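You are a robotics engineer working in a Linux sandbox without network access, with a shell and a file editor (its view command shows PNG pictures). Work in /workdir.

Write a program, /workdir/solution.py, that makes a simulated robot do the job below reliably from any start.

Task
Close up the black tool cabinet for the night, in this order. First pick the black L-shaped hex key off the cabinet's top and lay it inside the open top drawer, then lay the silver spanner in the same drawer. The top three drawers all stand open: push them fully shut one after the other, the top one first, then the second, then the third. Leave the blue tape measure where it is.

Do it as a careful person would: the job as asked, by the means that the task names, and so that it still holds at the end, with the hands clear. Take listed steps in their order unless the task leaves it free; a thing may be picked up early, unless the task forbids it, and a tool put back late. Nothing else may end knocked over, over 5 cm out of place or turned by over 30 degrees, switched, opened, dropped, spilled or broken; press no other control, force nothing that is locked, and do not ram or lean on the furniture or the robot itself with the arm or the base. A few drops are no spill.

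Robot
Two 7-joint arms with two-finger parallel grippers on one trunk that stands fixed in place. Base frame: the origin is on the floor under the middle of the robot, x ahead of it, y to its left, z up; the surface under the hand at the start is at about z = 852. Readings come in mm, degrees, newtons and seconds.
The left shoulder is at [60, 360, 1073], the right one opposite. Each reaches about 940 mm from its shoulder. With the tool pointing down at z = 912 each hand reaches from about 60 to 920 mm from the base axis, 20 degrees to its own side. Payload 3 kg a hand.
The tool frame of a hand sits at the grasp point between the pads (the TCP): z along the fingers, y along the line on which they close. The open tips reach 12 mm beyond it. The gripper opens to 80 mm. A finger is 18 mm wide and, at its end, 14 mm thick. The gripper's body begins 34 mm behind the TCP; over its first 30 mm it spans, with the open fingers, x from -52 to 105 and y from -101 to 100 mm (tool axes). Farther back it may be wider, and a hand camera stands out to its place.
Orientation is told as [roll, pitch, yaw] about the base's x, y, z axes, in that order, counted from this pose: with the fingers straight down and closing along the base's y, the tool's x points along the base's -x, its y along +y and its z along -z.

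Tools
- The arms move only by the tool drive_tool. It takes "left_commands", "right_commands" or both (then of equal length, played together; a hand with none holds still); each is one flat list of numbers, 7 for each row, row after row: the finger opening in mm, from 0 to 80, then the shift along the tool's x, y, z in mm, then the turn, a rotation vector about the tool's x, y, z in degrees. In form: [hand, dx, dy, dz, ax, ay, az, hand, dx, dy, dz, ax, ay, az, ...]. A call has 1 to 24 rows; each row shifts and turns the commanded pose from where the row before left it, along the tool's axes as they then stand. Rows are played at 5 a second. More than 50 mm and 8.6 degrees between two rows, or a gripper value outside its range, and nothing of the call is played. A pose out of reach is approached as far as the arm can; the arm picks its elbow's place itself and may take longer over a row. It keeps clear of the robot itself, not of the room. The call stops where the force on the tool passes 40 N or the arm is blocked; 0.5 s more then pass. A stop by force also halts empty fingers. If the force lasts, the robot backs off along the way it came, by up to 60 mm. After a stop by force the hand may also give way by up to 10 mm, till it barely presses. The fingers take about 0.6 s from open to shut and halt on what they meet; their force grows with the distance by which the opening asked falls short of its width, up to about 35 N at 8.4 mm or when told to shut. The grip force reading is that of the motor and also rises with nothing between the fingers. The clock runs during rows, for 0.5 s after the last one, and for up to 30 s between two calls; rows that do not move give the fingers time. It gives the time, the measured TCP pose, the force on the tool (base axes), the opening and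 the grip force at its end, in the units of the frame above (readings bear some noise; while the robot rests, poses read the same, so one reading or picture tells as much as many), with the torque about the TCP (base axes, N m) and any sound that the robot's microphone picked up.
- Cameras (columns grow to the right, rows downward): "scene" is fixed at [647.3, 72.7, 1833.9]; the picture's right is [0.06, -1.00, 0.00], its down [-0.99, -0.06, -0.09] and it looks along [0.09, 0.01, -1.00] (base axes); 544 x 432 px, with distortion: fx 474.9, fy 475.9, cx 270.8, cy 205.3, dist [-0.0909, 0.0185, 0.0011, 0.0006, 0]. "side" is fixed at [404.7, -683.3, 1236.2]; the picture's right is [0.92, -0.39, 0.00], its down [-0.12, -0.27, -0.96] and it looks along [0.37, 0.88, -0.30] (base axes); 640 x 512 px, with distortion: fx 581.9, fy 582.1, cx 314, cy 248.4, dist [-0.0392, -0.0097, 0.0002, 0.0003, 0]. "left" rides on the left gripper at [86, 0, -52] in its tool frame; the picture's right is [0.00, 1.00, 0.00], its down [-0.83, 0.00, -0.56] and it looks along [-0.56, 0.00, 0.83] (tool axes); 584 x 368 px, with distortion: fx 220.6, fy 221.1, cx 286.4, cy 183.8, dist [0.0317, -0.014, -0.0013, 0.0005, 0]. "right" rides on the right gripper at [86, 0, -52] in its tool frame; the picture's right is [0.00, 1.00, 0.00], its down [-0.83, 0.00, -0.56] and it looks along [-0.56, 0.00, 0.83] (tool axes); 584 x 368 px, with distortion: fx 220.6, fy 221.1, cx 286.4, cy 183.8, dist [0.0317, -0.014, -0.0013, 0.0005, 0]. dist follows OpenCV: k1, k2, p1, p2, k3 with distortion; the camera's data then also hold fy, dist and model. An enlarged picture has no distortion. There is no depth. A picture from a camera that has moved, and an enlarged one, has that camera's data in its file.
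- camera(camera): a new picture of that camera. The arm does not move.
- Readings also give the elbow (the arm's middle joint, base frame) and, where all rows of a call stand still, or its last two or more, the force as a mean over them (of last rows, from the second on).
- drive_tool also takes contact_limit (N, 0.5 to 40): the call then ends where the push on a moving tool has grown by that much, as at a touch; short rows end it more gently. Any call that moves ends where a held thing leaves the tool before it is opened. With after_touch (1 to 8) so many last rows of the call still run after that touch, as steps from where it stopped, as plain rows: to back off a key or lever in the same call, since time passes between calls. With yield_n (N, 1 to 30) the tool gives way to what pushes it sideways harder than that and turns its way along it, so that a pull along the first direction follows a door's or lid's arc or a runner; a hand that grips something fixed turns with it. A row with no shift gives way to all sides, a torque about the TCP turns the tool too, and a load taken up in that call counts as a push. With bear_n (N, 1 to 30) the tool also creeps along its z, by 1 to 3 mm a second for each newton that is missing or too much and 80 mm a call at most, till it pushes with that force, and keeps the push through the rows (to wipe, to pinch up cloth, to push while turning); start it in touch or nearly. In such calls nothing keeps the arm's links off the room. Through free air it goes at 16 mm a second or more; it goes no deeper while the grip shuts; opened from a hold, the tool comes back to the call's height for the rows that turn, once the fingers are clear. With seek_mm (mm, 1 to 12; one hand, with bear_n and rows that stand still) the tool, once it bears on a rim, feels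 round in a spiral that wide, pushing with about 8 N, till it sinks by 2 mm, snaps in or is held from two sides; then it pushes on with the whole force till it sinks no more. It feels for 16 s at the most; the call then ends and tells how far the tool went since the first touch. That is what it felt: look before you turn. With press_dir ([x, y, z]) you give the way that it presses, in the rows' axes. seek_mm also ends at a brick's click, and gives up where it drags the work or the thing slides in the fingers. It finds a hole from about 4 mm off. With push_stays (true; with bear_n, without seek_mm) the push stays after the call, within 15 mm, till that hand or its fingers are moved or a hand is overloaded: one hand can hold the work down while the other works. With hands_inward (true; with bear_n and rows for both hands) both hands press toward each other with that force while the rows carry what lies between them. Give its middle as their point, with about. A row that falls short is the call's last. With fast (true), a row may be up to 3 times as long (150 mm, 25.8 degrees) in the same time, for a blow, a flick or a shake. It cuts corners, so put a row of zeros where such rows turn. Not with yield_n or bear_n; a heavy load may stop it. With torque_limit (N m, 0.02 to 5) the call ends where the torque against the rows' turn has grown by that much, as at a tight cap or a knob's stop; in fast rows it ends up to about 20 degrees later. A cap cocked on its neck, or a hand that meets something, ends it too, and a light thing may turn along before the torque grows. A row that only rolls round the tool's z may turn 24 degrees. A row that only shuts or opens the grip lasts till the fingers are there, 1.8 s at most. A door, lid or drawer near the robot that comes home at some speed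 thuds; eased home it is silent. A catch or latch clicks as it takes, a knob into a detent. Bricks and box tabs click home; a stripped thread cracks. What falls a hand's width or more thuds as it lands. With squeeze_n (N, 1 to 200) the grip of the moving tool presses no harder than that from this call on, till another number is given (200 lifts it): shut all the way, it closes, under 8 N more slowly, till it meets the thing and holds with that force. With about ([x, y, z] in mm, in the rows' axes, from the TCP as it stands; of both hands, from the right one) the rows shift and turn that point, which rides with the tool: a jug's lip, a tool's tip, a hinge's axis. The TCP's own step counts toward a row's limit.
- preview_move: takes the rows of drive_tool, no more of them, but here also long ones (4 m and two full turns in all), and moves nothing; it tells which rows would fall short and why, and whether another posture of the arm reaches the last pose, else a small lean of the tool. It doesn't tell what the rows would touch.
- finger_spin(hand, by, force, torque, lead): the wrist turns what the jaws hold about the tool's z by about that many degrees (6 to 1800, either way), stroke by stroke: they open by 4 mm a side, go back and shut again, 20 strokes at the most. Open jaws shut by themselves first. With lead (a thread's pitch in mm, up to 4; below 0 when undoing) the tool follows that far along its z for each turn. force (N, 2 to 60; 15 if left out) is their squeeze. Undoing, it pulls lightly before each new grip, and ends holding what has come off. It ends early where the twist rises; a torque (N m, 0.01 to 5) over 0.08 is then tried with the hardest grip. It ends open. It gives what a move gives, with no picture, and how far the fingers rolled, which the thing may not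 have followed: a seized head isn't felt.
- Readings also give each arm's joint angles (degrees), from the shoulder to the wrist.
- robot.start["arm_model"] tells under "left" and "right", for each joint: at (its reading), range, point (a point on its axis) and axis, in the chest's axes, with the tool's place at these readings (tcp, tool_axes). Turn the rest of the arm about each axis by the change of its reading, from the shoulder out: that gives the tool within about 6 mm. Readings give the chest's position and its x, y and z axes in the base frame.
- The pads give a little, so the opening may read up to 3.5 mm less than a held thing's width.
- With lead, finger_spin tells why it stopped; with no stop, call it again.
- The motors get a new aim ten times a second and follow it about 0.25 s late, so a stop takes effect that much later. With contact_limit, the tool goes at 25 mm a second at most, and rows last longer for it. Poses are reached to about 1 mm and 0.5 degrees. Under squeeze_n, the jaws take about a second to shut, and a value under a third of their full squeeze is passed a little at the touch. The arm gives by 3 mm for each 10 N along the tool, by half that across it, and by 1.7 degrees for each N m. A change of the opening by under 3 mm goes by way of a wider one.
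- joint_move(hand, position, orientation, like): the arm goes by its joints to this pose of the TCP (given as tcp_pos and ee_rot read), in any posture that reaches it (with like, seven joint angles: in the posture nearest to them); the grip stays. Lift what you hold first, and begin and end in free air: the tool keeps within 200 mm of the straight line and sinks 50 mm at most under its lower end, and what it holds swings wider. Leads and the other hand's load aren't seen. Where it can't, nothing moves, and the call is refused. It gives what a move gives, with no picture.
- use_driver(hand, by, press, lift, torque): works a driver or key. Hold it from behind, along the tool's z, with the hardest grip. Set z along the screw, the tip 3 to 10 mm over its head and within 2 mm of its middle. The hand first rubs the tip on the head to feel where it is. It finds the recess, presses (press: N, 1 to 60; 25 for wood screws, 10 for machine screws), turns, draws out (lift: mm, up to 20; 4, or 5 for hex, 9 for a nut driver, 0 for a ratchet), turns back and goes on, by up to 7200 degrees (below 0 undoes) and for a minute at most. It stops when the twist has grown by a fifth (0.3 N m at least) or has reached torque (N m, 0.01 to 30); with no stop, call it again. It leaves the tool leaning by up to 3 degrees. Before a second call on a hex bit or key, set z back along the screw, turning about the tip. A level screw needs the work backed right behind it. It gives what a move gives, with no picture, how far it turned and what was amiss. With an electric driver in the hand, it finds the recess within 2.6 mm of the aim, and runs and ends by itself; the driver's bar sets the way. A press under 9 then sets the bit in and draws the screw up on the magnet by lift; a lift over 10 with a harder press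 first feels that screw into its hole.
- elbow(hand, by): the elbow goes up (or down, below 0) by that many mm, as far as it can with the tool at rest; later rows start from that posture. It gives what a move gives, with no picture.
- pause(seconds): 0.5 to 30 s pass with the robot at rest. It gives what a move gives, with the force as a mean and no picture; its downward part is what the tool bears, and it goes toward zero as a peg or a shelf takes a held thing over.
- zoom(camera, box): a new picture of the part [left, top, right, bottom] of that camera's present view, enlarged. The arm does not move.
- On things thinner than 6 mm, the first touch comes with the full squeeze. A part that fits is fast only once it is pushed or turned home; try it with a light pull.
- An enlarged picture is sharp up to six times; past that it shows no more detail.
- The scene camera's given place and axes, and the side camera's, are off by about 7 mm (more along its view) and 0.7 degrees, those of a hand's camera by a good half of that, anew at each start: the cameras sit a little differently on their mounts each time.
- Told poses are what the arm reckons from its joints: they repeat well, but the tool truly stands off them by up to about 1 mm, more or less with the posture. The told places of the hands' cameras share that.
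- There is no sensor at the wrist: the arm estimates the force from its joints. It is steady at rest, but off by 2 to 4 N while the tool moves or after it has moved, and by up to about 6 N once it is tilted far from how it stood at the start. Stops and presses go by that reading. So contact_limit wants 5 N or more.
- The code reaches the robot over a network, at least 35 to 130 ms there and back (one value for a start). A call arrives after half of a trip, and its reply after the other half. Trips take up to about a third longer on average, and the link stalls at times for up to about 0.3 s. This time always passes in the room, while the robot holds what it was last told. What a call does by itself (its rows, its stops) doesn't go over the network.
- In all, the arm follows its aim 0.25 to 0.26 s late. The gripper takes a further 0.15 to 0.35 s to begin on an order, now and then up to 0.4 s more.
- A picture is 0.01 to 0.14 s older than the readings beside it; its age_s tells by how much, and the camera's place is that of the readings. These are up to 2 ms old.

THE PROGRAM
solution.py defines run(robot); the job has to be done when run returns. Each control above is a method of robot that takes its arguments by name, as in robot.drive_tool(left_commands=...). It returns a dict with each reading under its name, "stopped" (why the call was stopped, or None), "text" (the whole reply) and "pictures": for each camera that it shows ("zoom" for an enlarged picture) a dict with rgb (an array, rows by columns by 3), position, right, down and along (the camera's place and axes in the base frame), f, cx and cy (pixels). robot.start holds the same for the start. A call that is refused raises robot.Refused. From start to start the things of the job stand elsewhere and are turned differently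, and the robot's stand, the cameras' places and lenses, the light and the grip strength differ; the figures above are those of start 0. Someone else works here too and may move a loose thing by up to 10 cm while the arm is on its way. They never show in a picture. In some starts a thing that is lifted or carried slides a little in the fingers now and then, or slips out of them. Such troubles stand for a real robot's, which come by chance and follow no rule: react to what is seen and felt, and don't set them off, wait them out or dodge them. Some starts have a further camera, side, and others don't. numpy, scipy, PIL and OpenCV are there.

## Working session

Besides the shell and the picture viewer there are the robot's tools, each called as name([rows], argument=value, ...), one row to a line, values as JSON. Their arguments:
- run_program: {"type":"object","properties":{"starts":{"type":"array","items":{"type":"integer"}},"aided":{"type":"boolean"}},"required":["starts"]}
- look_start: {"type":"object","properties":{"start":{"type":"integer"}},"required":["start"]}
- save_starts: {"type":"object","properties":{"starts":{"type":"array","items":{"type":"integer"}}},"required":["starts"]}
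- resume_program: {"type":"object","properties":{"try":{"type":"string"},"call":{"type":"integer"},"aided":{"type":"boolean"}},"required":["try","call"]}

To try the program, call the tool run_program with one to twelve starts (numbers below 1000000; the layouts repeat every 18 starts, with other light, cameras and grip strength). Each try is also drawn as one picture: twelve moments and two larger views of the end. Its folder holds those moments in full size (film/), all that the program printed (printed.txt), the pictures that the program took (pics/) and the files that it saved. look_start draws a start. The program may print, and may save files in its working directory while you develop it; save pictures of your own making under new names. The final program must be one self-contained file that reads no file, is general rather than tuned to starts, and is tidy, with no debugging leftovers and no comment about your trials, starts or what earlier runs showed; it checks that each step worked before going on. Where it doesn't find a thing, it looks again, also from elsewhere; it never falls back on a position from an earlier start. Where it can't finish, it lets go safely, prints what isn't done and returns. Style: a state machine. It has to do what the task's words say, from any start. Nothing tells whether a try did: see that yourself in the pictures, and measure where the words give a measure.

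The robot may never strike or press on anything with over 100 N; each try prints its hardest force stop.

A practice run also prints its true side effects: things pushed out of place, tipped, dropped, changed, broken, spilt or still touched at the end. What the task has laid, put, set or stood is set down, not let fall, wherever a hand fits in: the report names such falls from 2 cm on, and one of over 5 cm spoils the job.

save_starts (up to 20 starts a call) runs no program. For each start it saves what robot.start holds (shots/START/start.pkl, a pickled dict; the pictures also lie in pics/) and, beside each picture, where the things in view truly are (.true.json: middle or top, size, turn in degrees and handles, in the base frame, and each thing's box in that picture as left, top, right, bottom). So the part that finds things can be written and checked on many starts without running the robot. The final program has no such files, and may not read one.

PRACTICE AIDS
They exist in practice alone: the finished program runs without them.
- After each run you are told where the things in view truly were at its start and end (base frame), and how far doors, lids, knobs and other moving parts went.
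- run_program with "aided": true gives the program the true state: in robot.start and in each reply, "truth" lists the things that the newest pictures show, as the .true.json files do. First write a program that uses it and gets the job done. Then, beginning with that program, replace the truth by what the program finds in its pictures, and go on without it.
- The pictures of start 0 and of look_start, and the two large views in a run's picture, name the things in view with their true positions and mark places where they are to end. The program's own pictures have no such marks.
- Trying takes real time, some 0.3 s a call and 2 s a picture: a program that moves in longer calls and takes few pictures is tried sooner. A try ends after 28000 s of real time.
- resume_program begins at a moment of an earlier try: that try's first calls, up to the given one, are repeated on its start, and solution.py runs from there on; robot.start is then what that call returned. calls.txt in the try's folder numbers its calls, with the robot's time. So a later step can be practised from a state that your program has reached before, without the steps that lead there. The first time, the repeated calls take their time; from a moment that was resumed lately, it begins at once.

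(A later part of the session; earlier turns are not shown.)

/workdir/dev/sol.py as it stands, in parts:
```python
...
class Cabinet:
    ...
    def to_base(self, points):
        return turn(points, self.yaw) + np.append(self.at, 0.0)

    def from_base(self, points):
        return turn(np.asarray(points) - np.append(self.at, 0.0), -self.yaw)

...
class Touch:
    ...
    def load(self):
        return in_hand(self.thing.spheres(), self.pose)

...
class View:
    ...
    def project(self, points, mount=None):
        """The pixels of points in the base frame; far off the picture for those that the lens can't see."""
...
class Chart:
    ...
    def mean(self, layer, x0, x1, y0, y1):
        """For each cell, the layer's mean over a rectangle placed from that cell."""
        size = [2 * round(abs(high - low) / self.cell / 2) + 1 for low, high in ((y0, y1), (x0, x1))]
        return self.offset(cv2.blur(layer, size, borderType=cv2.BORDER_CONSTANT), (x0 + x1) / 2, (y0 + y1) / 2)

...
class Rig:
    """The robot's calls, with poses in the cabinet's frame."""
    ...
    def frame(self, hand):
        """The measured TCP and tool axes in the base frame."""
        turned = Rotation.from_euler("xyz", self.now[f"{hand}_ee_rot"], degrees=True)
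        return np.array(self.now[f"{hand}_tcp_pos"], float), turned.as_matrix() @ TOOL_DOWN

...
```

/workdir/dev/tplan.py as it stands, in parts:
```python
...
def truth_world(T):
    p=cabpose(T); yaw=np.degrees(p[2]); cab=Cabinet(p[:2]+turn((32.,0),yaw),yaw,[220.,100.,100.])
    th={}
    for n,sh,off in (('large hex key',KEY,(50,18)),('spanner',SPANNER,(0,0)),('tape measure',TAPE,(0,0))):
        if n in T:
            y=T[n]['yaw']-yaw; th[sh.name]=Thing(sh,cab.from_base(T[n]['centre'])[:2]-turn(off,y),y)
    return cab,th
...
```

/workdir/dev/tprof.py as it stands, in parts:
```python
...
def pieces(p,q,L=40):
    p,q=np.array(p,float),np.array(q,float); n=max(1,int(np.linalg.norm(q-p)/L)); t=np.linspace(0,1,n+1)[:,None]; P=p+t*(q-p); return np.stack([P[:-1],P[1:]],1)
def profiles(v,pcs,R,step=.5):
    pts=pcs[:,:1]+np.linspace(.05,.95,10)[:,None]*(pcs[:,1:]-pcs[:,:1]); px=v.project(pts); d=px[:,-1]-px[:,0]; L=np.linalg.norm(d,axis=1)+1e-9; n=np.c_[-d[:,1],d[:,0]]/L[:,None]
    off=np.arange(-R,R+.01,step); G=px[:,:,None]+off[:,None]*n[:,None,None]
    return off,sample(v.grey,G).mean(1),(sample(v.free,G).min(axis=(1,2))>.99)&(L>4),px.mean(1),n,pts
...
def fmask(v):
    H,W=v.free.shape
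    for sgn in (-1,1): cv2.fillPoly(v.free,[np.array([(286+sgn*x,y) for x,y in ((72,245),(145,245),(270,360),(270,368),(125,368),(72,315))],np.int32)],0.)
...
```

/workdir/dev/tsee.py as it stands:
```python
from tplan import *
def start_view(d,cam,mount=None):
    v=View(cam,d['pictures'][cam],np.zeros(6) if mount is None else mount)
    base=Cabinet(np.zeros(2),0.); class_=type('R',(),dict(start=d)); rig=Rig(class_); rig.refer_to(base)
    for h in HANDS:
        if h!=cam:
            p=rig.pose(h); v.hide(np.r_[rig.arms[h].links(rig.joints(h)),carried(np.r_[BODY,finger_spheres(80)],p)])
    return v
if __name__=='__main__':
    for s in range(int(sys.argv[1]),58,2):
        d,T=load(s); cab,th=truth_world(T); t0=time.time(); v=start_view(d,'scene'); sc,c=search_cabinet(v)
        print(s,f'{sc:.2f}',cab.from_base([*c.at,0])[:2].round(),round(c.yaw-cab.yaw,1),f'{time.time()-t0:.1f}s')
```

View /workdir/dev/m1.png

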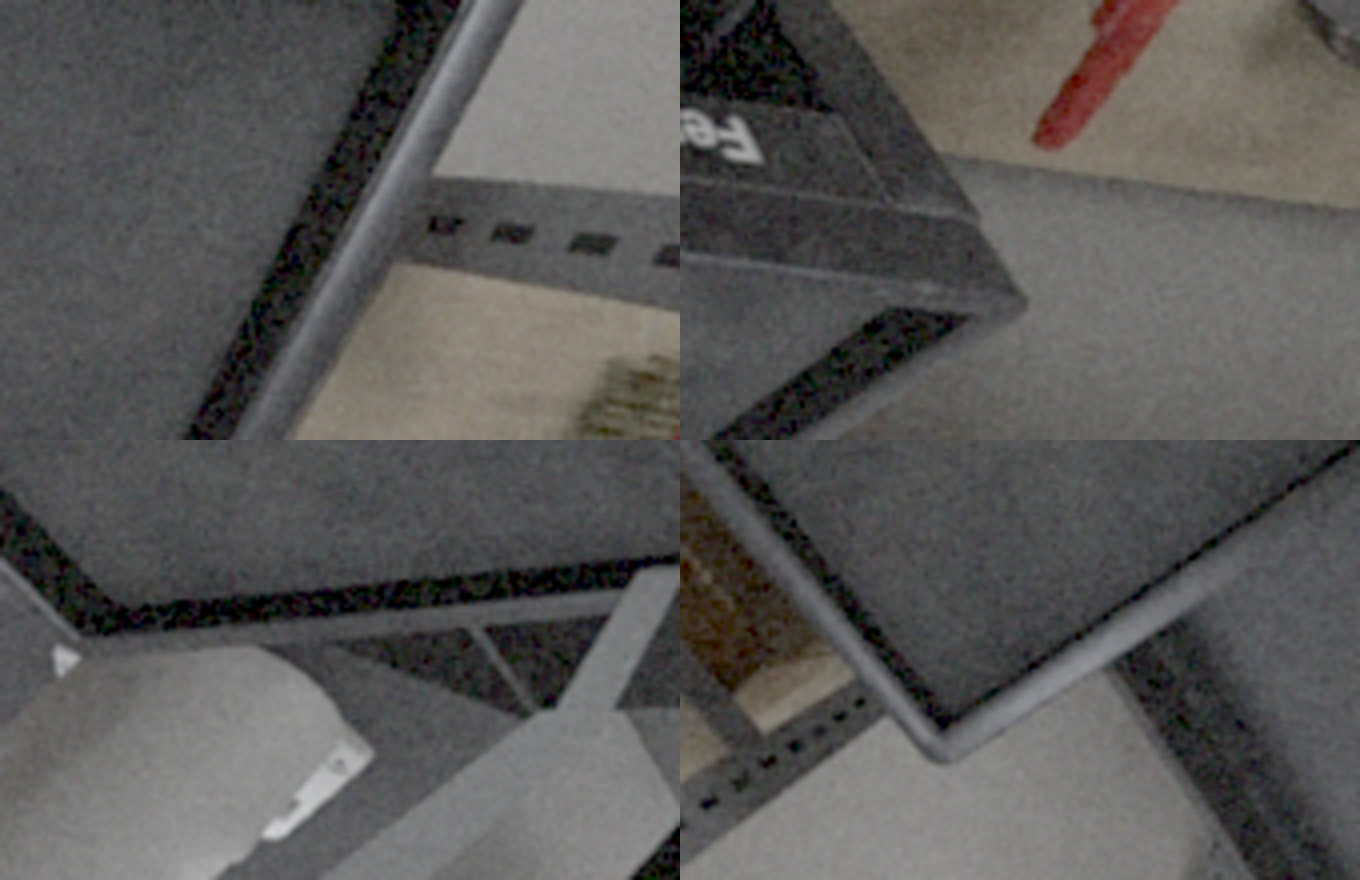

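```bash
cd /workdir/dev; cat > tdims.py <<'E'
from tprof import *
names=['front_foot','back_foot','side_foot','in_top_z','wall_b','wall_z','handle_a','handle_z','px_bias','sil_a','sil_b','sil_z']
G0=np.zeros(len(names))
def model(v,c,out,g):
    E=[]
    if v.camera=='scene':
        E.append(pieces((460,-330,975),(460,330,975))+(g[9],0,g[11]))
        if c[1]>-325: E.append(pieces((10,-340,975),(450,-340,975))+(0,-g[10],g[11]))
        if c[1]<325: E.append(pieces((450,340,975),(10,340,975))+(0,g[10],g[11]))
    else:
        h=c[2]-960
        if c[0]-8>.25*h: E.append(pieces((8,-320,960),(8,320,960))+(g[0],0,0))
        if 452-c[0]>.25*h: E.append(pieces((452,320,960),(452,-320,960))+(g[1],0,0))
        if 332-c[1]>.25*h: E.append(pieces((20,332,960),(440,332,960))+(0,g[2],0))
        if 332+c[1]>.25*h: E.append(pieces((440,-332,960),(20,-332,960))+(0,-g[2],0))
    amax=min(-10,-(max(c[0],0))*69/(c[2]-975)-10)
    if c[1]<290 and amax>-150: E.append(pieces((amax,302,906),(30-out,302,906))+(0,g[4],g[5]))
    if c[1]>-290 and amax>-150: E.append(pieces((30-out,-302,906),(amax,-302,906))+(0,-g[4],g[5]))
    z=930 if c[0]>-out else 924
    E.append(pieces((-out,290,z),(-out,-290,z))+(g[6],0,g[7]))
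    return np.concatenate(E)
def measure(v,pcs,R):
    off,pr,ok,mid,n,pts=profiles(v,pcs,R); g=np.gradient(cv2.GaussianBlur(pr,(7,1),1.2),axis=1); k=g[:,1:-1].argmax(1)+1; i=np.arange(len(k))
    y0,y1,y2=g[i,k-1],g[i,k],g[i,k+1]; o=off[k]+.5*np.clip(.5*(y0-y2)/np.minimum(y0-2*y1+y2,-1e-6),-1,1); ok&=(y1>.04*pr[i,k])&(abs(o)<R-.6)
    return mid+o[:,None]*n,n,ok,pts
views=[]
for s in range(58):
    d,T=load(s); cab,th=truth_world(T)
    for cam in ('scene','left','right'):
        v=start_view(d,cam); v.s=s; del v.rgb
        if cam!='scene': fmask(v)
        views.append((v,cab))
SIG=lambda v: np.array([2.3,2.3,3.5,.25,.25,.25]) if v.camera!='scene' else np.array([4,4,8,.42,.42,.42])
g=G0.copy()
for outer in range(3):
    data=[]
    for v,cab in views:
        c=cab.from_base(v.position)
        for R in ((14,8,4,3) if v.camera=='scene' else (7,5,3,3)):
            tg,n,ok,pts=measure(v,cab.to_base(model(v,c,220.,g)),R)
            def f(m): e=(((v.project(pts,m).mean(1)-tg)*n).sum(1)+g[8])[ok]; s=R/6; return np.r_[np.sign(e)*s*np.sqrt(np.log1p((e/s)**2))/.5,m/SIG(v)]
            v.mount[:]=least_squares(f,v.mount).x
        v.n=ok.sum()
        if ok.sum()<20: continue
        def res(x):
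            pcs=cab.to_base(model(v,c,220.,x[6:])); pts=pcs[:,:1]+np.linspace(.05,.95,10)[:,None]*(pcs[:,1:]-pcs[:,:1])
            return (((v.project(pts,x[:6]).mean(1)-tg)*n).sum(1)+x[14])[ok]
        x0=np.r_[v.mount,g]; r=res(x0); J=np.array([(res(x0+.01*e)-r)/.01 for e in np.eye(len(x0))]).T
        data.append((v,r-J@x0,J,1/(1+(r/.5)**2)))
    W=[d[3] for d in data]; ms=[None]*len(data)
    for it in range(6):
        H=np.eye(len(g))/10**2; b=np.zeros(len(g)); keep=[]
        for (v,r,J,_),w in zip(data,W):
            Jw=J*w[:,None]/.4**2; A=Jw[:,:6].T@J[:,:6]+np.diag(SIG(v)**-2.); B=Jw[:,:6].T@J[:,6:]; Ai=np.linalg.inv(A)
            H+=Jw[:,6:].T@J[:,6:]-B.T@Ai@B; b+=Jw[:,6:].T@r-B.T@Ai@(Jw[:,:6].T@r); keep.append((Ai,B,Jw[:,:6].T@r))
        g=-np.linalg.solve(H,b)
        for i,((v,r,J,_),(Ai,B,c)) in enumerate(zip(data,keep)):
            ms[i]=-Ai@(c+B@g); e=r+J@np.r_[ms[i],g]; W[i]=1/(1+(e/.5)**2); v.mount[:]=ms[i]; v.e=np.median(abs(e))
    print({n:(round(float(x),2),round(float(s),2)) for n,x,s in zip(names,g,np.sqrt(np.diag(np.linalg.inv(H))))})
for cam in ('scene','left','right'):
    X=np.array([m for m,d in zip(ms,data) if d[0].camera==cam]); print(cam,len(X),X.mean(0).round(2),X.std(0).round(2),np.median([d[0].e for d in data if d[0].camera==cam]))
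pickle.dump({(v.s,v.camera):(v.mount,v.n,0) for v,_ in views},open('mounts.pkl','wb'))
E
python3 tdims.py
```

```text
{'front_foot': (-0.0, 10.0), 'back_foot': (-1.17, 0.66), 'side_foot': (-1.02, 0.26), 'in_top_z': (-0.0, 10.0), 'wall_b': (-1.08, 0.26), 'wall_z': (3.19, 0.23), 'handle_a': (0.73, 0.3), 'handle_z': (0.68, 0.73), 'px_bias': (0.15, 0.08), 'sil_a': (-3.53, 0.79), 'sil_b': (-1.45, 0.37), 'sil_z': (-5.45, 0.6)}
{'front_foot': (-0.0, 10.0), 'back_foot': (-0.7, 0.66), 'side_foot': (-0.94, 0.27), 'in_top_z': (-0.0, 10.0), 'wall_b': (-0.14, 0.26), 'wall_z': (4.29, 0.24), 'handle_a': (0.56, 0.3), 'handle_z': (0.14, 0.73), 'px_bias': (-0.08, 0.08), 'sil_a': (-4.92, 0.77), 'sil_b': (-1.85, 0.36), 'sil_z': (-6.04, 0.57)}
{'front_foot': (-0.0, 10.0), 'back_foot': (-1.82, 0.66), 'side_foot': (-1.68, 0.27), 'in_top_z': (-0.0, 10.0), 'wall_b': (0.67, 0.26), 'wall_z': (3.99, 0.25), 'handle_a': (0.37, 0.3), 'handle_z': (0.3, 0.72), 'px_bias': (-0.25, 0.08), 'sil_a': (-3.58, 0.77), 'sil_b': (-1.04, 0.36), 'sil_z': (-5.76, 0.58)}
scene 58 [-0.25  0.37  1.79 -0.08 -0.02 -0.03] [3.47 3.47 8.63 0.39 0.35 0.43] 0.1118890003910149
left 35 [ 0.37  0.4   0.18 -0.07  0.01  0.03] [2.16 1.97 5.24 0.23 0.23 0.22] 0.08775197739174267
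right 53 [ 0.21  0.2  -0.4  -0.12  0.    0.01] [2.25 2.13 4.19 0.2  0.22 0.23] 0.09349743452858048
```

```bash
cd /workdir/dev; python3 - <<'E'
s=open('tdims.py').read()
s=s.replace("G0=np.zeros(len(names))","""names+=[f'f{i}{e}' for i in range(5) for e in 'ab']
G0=np.zeros(len(names)); G0[[1,2,5,9,10,11]]=-1,-1,4,-3.5,-1.5,-5.5
CAMP=np.array([86.3,0,-52.]); CAMA=np.array([[0,1,0],[-.827,0,-.562],[-.562,0,.827]])
def back(u,v,axis,val):
    p=np.array([(u-286.4)/220.6,(v-183.8)/221.1]); q=p.copy()
    for _ in range(9): r2=q@q; q=p/(1+.0317*r2-.014*r2*r2)
    d=np.r_[q,1]@CAMA; return CAMP+d*(val-CAMP[axis])/d[axis]
M0=pickle.load(open('mounts.pkl','rb'))
FE=np.array([[back(170,257,0,9),back(157,284,0,9)],[back(157,291,1,-48.5),back(168,309,1,-48.5)],[back(142,284,0,9),back(157,257,0,9)],[back(74,334,0,10),back(129,292,0,10)],[back(167,315,0,-10),back(143,342,0,-10)]])
print(FE.round(1))
def fingers(v,g):
    E=FE.copy(); E[:,:,1]+=g[12:].reshape(5,2); E[:,:,1]-=(v.gap-80)/2; E=np.concatenate([np.stack([E[:,0],E.mean(1)],1),np.stack([E.mean(1),E[:,1]],1)]); E=np.concatenate([E,(E*(1,-1,1))[:,::-1]])
    return v.tcp+E@v.tax.T
def allp(v,cab,c,g):
    P=cab.to_base(model(v,c,220.,g))
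    return P if v.camera=='scene' else np.concatenate([P,fingers(v,g)])
""")
s=s.replace("cab.to_base(model(v,c,220.,g)),R)","allp(v,cab,c,g),R)").replace("pcs=cab.to_base(model(v,c,220.,x[6:]))","pcs=allp(v,cab,c,x[6:])")
s=s.replace("        if cam!='scene': fmask(v)\n","        v.mount[:]=M0[s,cam][0]\n        if cam!='scene': fmask(v); v.tcp,v.tax=Rig(type('R',(),dict(start=d))).frame(cam); v.gap=d[cam+'_finger_gap']\n")
s=s.replace("    off,pr,ok,mid,n,pts=profiles(v,pcs,R);","    off,pr,ok,mid,n,pts=profiles(v,pcs,R)\n    if v.camera!='scene': ok[-20:]=True\n    pass;")
s=s.replace("ok&=(y1>.04*pr[i,k])&(abs(o)<R-.6)","ok&=(y1>.04*pr[i,k])&(abs(o)<R-.6)\n    if v.camera!='scene': ok[-20:]&=(y1>.08*pr[i,k])[-20:]")
s=s.replace("(7,5,3,3)","(10,7,5,3,3)").replace("[2.3,2.3,3.5,.25,.25,.25]","[2.3,2.3,4.6,.24,.24,.24]").replace("range(3):\n    data","range(4):\n    data")
s=s.replace("open('mounts.pkl','wb')","open('mounts2.pkl','wb')")+"E=FE.copy(); E[:,:,1]+=g[12:].reshape(5,2); print(E.round(2).tolist())\n"
open('tdims2.py','w').write(s)
E
python3 tdims2.py
```

```text
[[[  9.  -48.5   7.6]
  [  9.  -48.   -4.3]]

 [[  6.1 -48.5  -5.2]
  [ -7.5 -48.5  -5. ]]

 [[  9.  -53.6  -4.2]
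  [  9.  -53.8   7.7]]

 [[ 10.  -64.8 -21.1]
  [ 10.  -55.8  -7.8]]

 [[-10.  -49.1  -6.1]
  [-10.  -53.8 -15.7]]]
{'front_foot': (-0.0, 10.0), 'back_foot': (-4.08, 0.35), 'side_foot': (-2.73, 0.14), 'in_top_z': (-0.0, 10.0), 'wall_b': (1.06, 0.13), 'wall_z': (3.12, 0.18), 'handle_a': (0.93, 0.16), 'handle_z': (0.21, 0.18), 'px_bias': (-0.23, 0.06), 'sil_a': (-2.1, 0.57), 'sil_b': (-0.84, 0.29), 'sil_z': (-6.32, 0.56), 'f0a': (-0.46, 0.1), 'f0b': (-0.71, 0.1), 'f1a': (0.72, 0.15), 'f1b': (0.45, 0.15), 'f2a': (-0.17, 0.1), 'f2b': (0.19, 0.1), 'f3a': (0.24, 0.15), 'f3b': (0.19, 0.15), 'f4a': (0.21, 0.11), 'f4b': (0.01, 0.11)}
{'front_foot': (-0.0, 10.0), 'back_foot': (-4.21, 0.34), 'side_foot': (-2.84, 0.14), 'in_top_z': (-0.0, 10.0), 'wall_b': (1.34, 0.12), 'wall_z': (2.93, 0.19), 'handle_a': (1.05, 0.16), 'handle_z': (0.45, 0.18), 'px_bias': (-0.26, 0.06), 'sil_a': (-1.58, 0.58), 'sil_b': (-0.47, 0.29), 'sil_z': (-6.03, 0.57), 'f0a': (-0.42, 0.11), 'f0b': (-0.92, 0.1), 'f1a': (0.77, 0.15), 'f1b': (0.5, 0.15), 'f2a': (-0.11, 0.11), 'f2b': (0.27, 0.11), 'f3a': (0.33, 0.15), 'f3b': (0.27, 0.15), 'f4a': (0.24, 0.11), 'f4b': (0.03, 0.11)}
{'front_foot': (-0.0, 10.0), 'back_foot': (-4.19, 0.34), 'side_foot': (-2.87, 0.14), 'in_top_z': (-0.0, 10.0), 'wall_b': (1.36, 0.12), 'wall_z': (2.97, 0.19), 'handle_a': (1.05, 0.16), 'handle_z': (0.44, 0.18), 'px_bias': (-0.27, 0.06), 'sil_a': (-1.62, 0.58), 'sil_b': (-0.38, 0.29), 'sil_z': (-6.24, 0.57), 'f0a': (-0.42, 0.11), 'f0b': (-0.94, 0.11), 'f1a': (0.76, 0.15), 'f1b': (0.49, 0.15), 'f2a': (-0.11, 0.11), 'f2b': (0.27, 0.11), 'f3a': (0.33, 0.15), 'f3b': (0.28, 0.15), 'f4a': (0.23, 0.11), 'f4b': (0.02, 0.11)}
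{'front_foot': (-0.0, 10.0), 'back_foot': (-4.17, 0.34), 'side_foot': (-2.86, 0.14), 'in_top_z': (-0.0, 10.0), 'wall_b': (1.37, 0.12), 'wall_z': (2.97, 0.19), 'handle_a': (1.05, 0.16), 'handle_z': (0.44, 0.18), 'px_bias': (-0.27, 0.06), 'sil_a': (-1.61, 0.57), 'sil_b': (-0.54, 0.29), 'sil_z': (-5.87, 0.56), 'f0a': (-0.42, 0.11), 'f0b': (-0.94, 0.11), 'f1a': (0.76, 0.15), 'f1b': (0.48, 0.15), 'f2a': (-0.11, 0.11), 'f2b': (0.27, 0.11), 'f3a': (0.34, 0.15), 'f3b': (0.28, 0.15), 'f4a': (0.24, 0.11), 'f4b': (0.03, 0.11)}
scene 58 [ 0.02  0.34  1.84 -0.05 -0.03 -0.03] [3.54 3.35 8.49 0.39 0.35 0.44] 0.12205159224406137
left 52 [-0.15 -0.28  2.51 -0.12  0.04  0.02] [2.17 2.43 5.68 0.23 0.22 0.24] 0.1091875056457784
right 57 [-0.58  0.28  1.59 -0.12  0.09 -0.01] [2.55 2.39 4.41 0.26 0.26 0.24] 0.11202151673375282
[[[9.0, -48.9, 7.64], [9.0, -48.97, -4.26]], [[6.06, -47.74, -5.23], [-7.51, -48.02, -4.99]], [[9.0, -53.66, -4.21], [9.0, -53.57, 7.69]], [[10.0, -64.47, -21.07], [10.0, -55.53, -7.82]], [[-10.0, -48.9, -6.12], [-10.0, -53.78, -15.65]]]
```

```bash
cd /workdir/dev; sed -i 's/+(g\[1\],0,0))/+(g[1],0,g[3]))/; s/+(0,g\[2\],0))/+(0,g[2],g[3]))/; s/+(0,-g\[2\],0))/+(0,-g[2],g[3]))/; s/in_top_z/foot_z/' tdims2.py; cat >> tdims2.py <<'E'
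Z=np.array([(m[2],d[0].e,d[0].n,d[0].s) for m,d in zip(ms,data) if d[0].camera!='scene']); print(np.sort(Z[:,0]).round().astype(int).tolist()); print(Z[np.argsort(-Z[:,1])[:10]].round(2).tolist())
E
python3 tdims2.py | tail -7
```

```text
{'front_foot': (-0.0, 10.0), 'back_foot': (-3.84, 0.38), 'side_foot': (-2.73, 0.16), 'foot_z': (-0.64, 0.26), 'wall_b': (1.52, 0.14), 'wall_z': (2.57, 0.26), 'handle_a': (1.04, 0.16), 'handle_z': (0.12, 0.22), 'px_bias': (-0.32, 0.06), 'sil_a': (-1.2, 0.59), 'sil_b': (-0.21, 0.3), 'sil_z': (-6.5, 0.59), 'f0a': (-0.38, 0.11), 'f0b': (-0.89, 0.11), 'f1a': (0.98, 0.17), 'f1b': (0.71, 0.17), 'f2a': (-0.02, 0.11), 'f2b': (0.36, 0.11), 'f3a': (0.33, 0.15), 'f3b': (0.27, 0.15), 'f4a': (0.17, 0.11), 'f4b': (-0.04, 0.11)}
scene 58 [-0.15  0.35  1.92 -0.05 -0.03 -0.03] [3.69 3.54 8.28 0.4  0.34 0.44] 0.12525806921043903
left 52 [-0.16 -0.3   2.75 -0.1   0.05  0.02] [2.16 2.43 5.66 0.23 0.22 0.24] 0.10648354824655387
right 57 [-0.56  0.26  1.83 -0.1   0.08 -0.01] [2.55 2.39 4.39 0.26 0.26 0.24] 0.11022196970516163
[[[9.0, -48.85, 7.64], [9.0, -48.92, -4.26]], [[6.06, -47.52, -5.23], [-7.51, -47.79, -4.99]], [[9.0, -53.57, -4.21], [9.0, -53.48, 7.69]], [[10.0, -64.48, -21.07], [10.0, -55.54, -7.82]], [[-10.0, -48.96, -6.12], [-10.0, -53.85, -15.65]]]
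[-11, -9, -9, -8, -8, -8, -7, -6, -5, -5, -4, -4, -3, -3, -3, -3, -3, -3, -3, -2, -2, -2, -2, -2, -2, -2, -1, -1, -1, -1, -1, -1, 0, 0, 0, 0, 0, 0, 0, 0, 0, 1, 1, 1, 1, 2, 2, 2, 2, 2, 3, 3, 3, 3, 3, 3, 3, 3, 4, 4, 4, 4, 4, 4, 4, 4, 4, 4, 4, 4, 4, 4, 4, 5, 5, 5, 5, 5, 5, 5, 6, 6, 6, 6, 6, 6, 6, 6, 6, 6, 7, 7, 7, 7, 7, 8, 8, 8, 8, 9, 10, 10, 10, 10, 11, 11, 12, 12, 15]
[[2.76, 0.23, 55.0, 32.0], [-3.42, 0.23, 58.0, 22.0], [4.26, 0.22, 60.0, 37.0], [9.91, 0.21, 52.0, 48.0], [-0.62, 0.21, 42.0, 49.0], [4.89, 0.21, 51.0, 50.0], [-5.41, 0.2, 55.0, 34.0], [1.9, 0.2, 31.0, 7.0], [-0.38, 0.18, 55.0, 24.0], [6.6, 0.18, 34.0, 25.0]]
```

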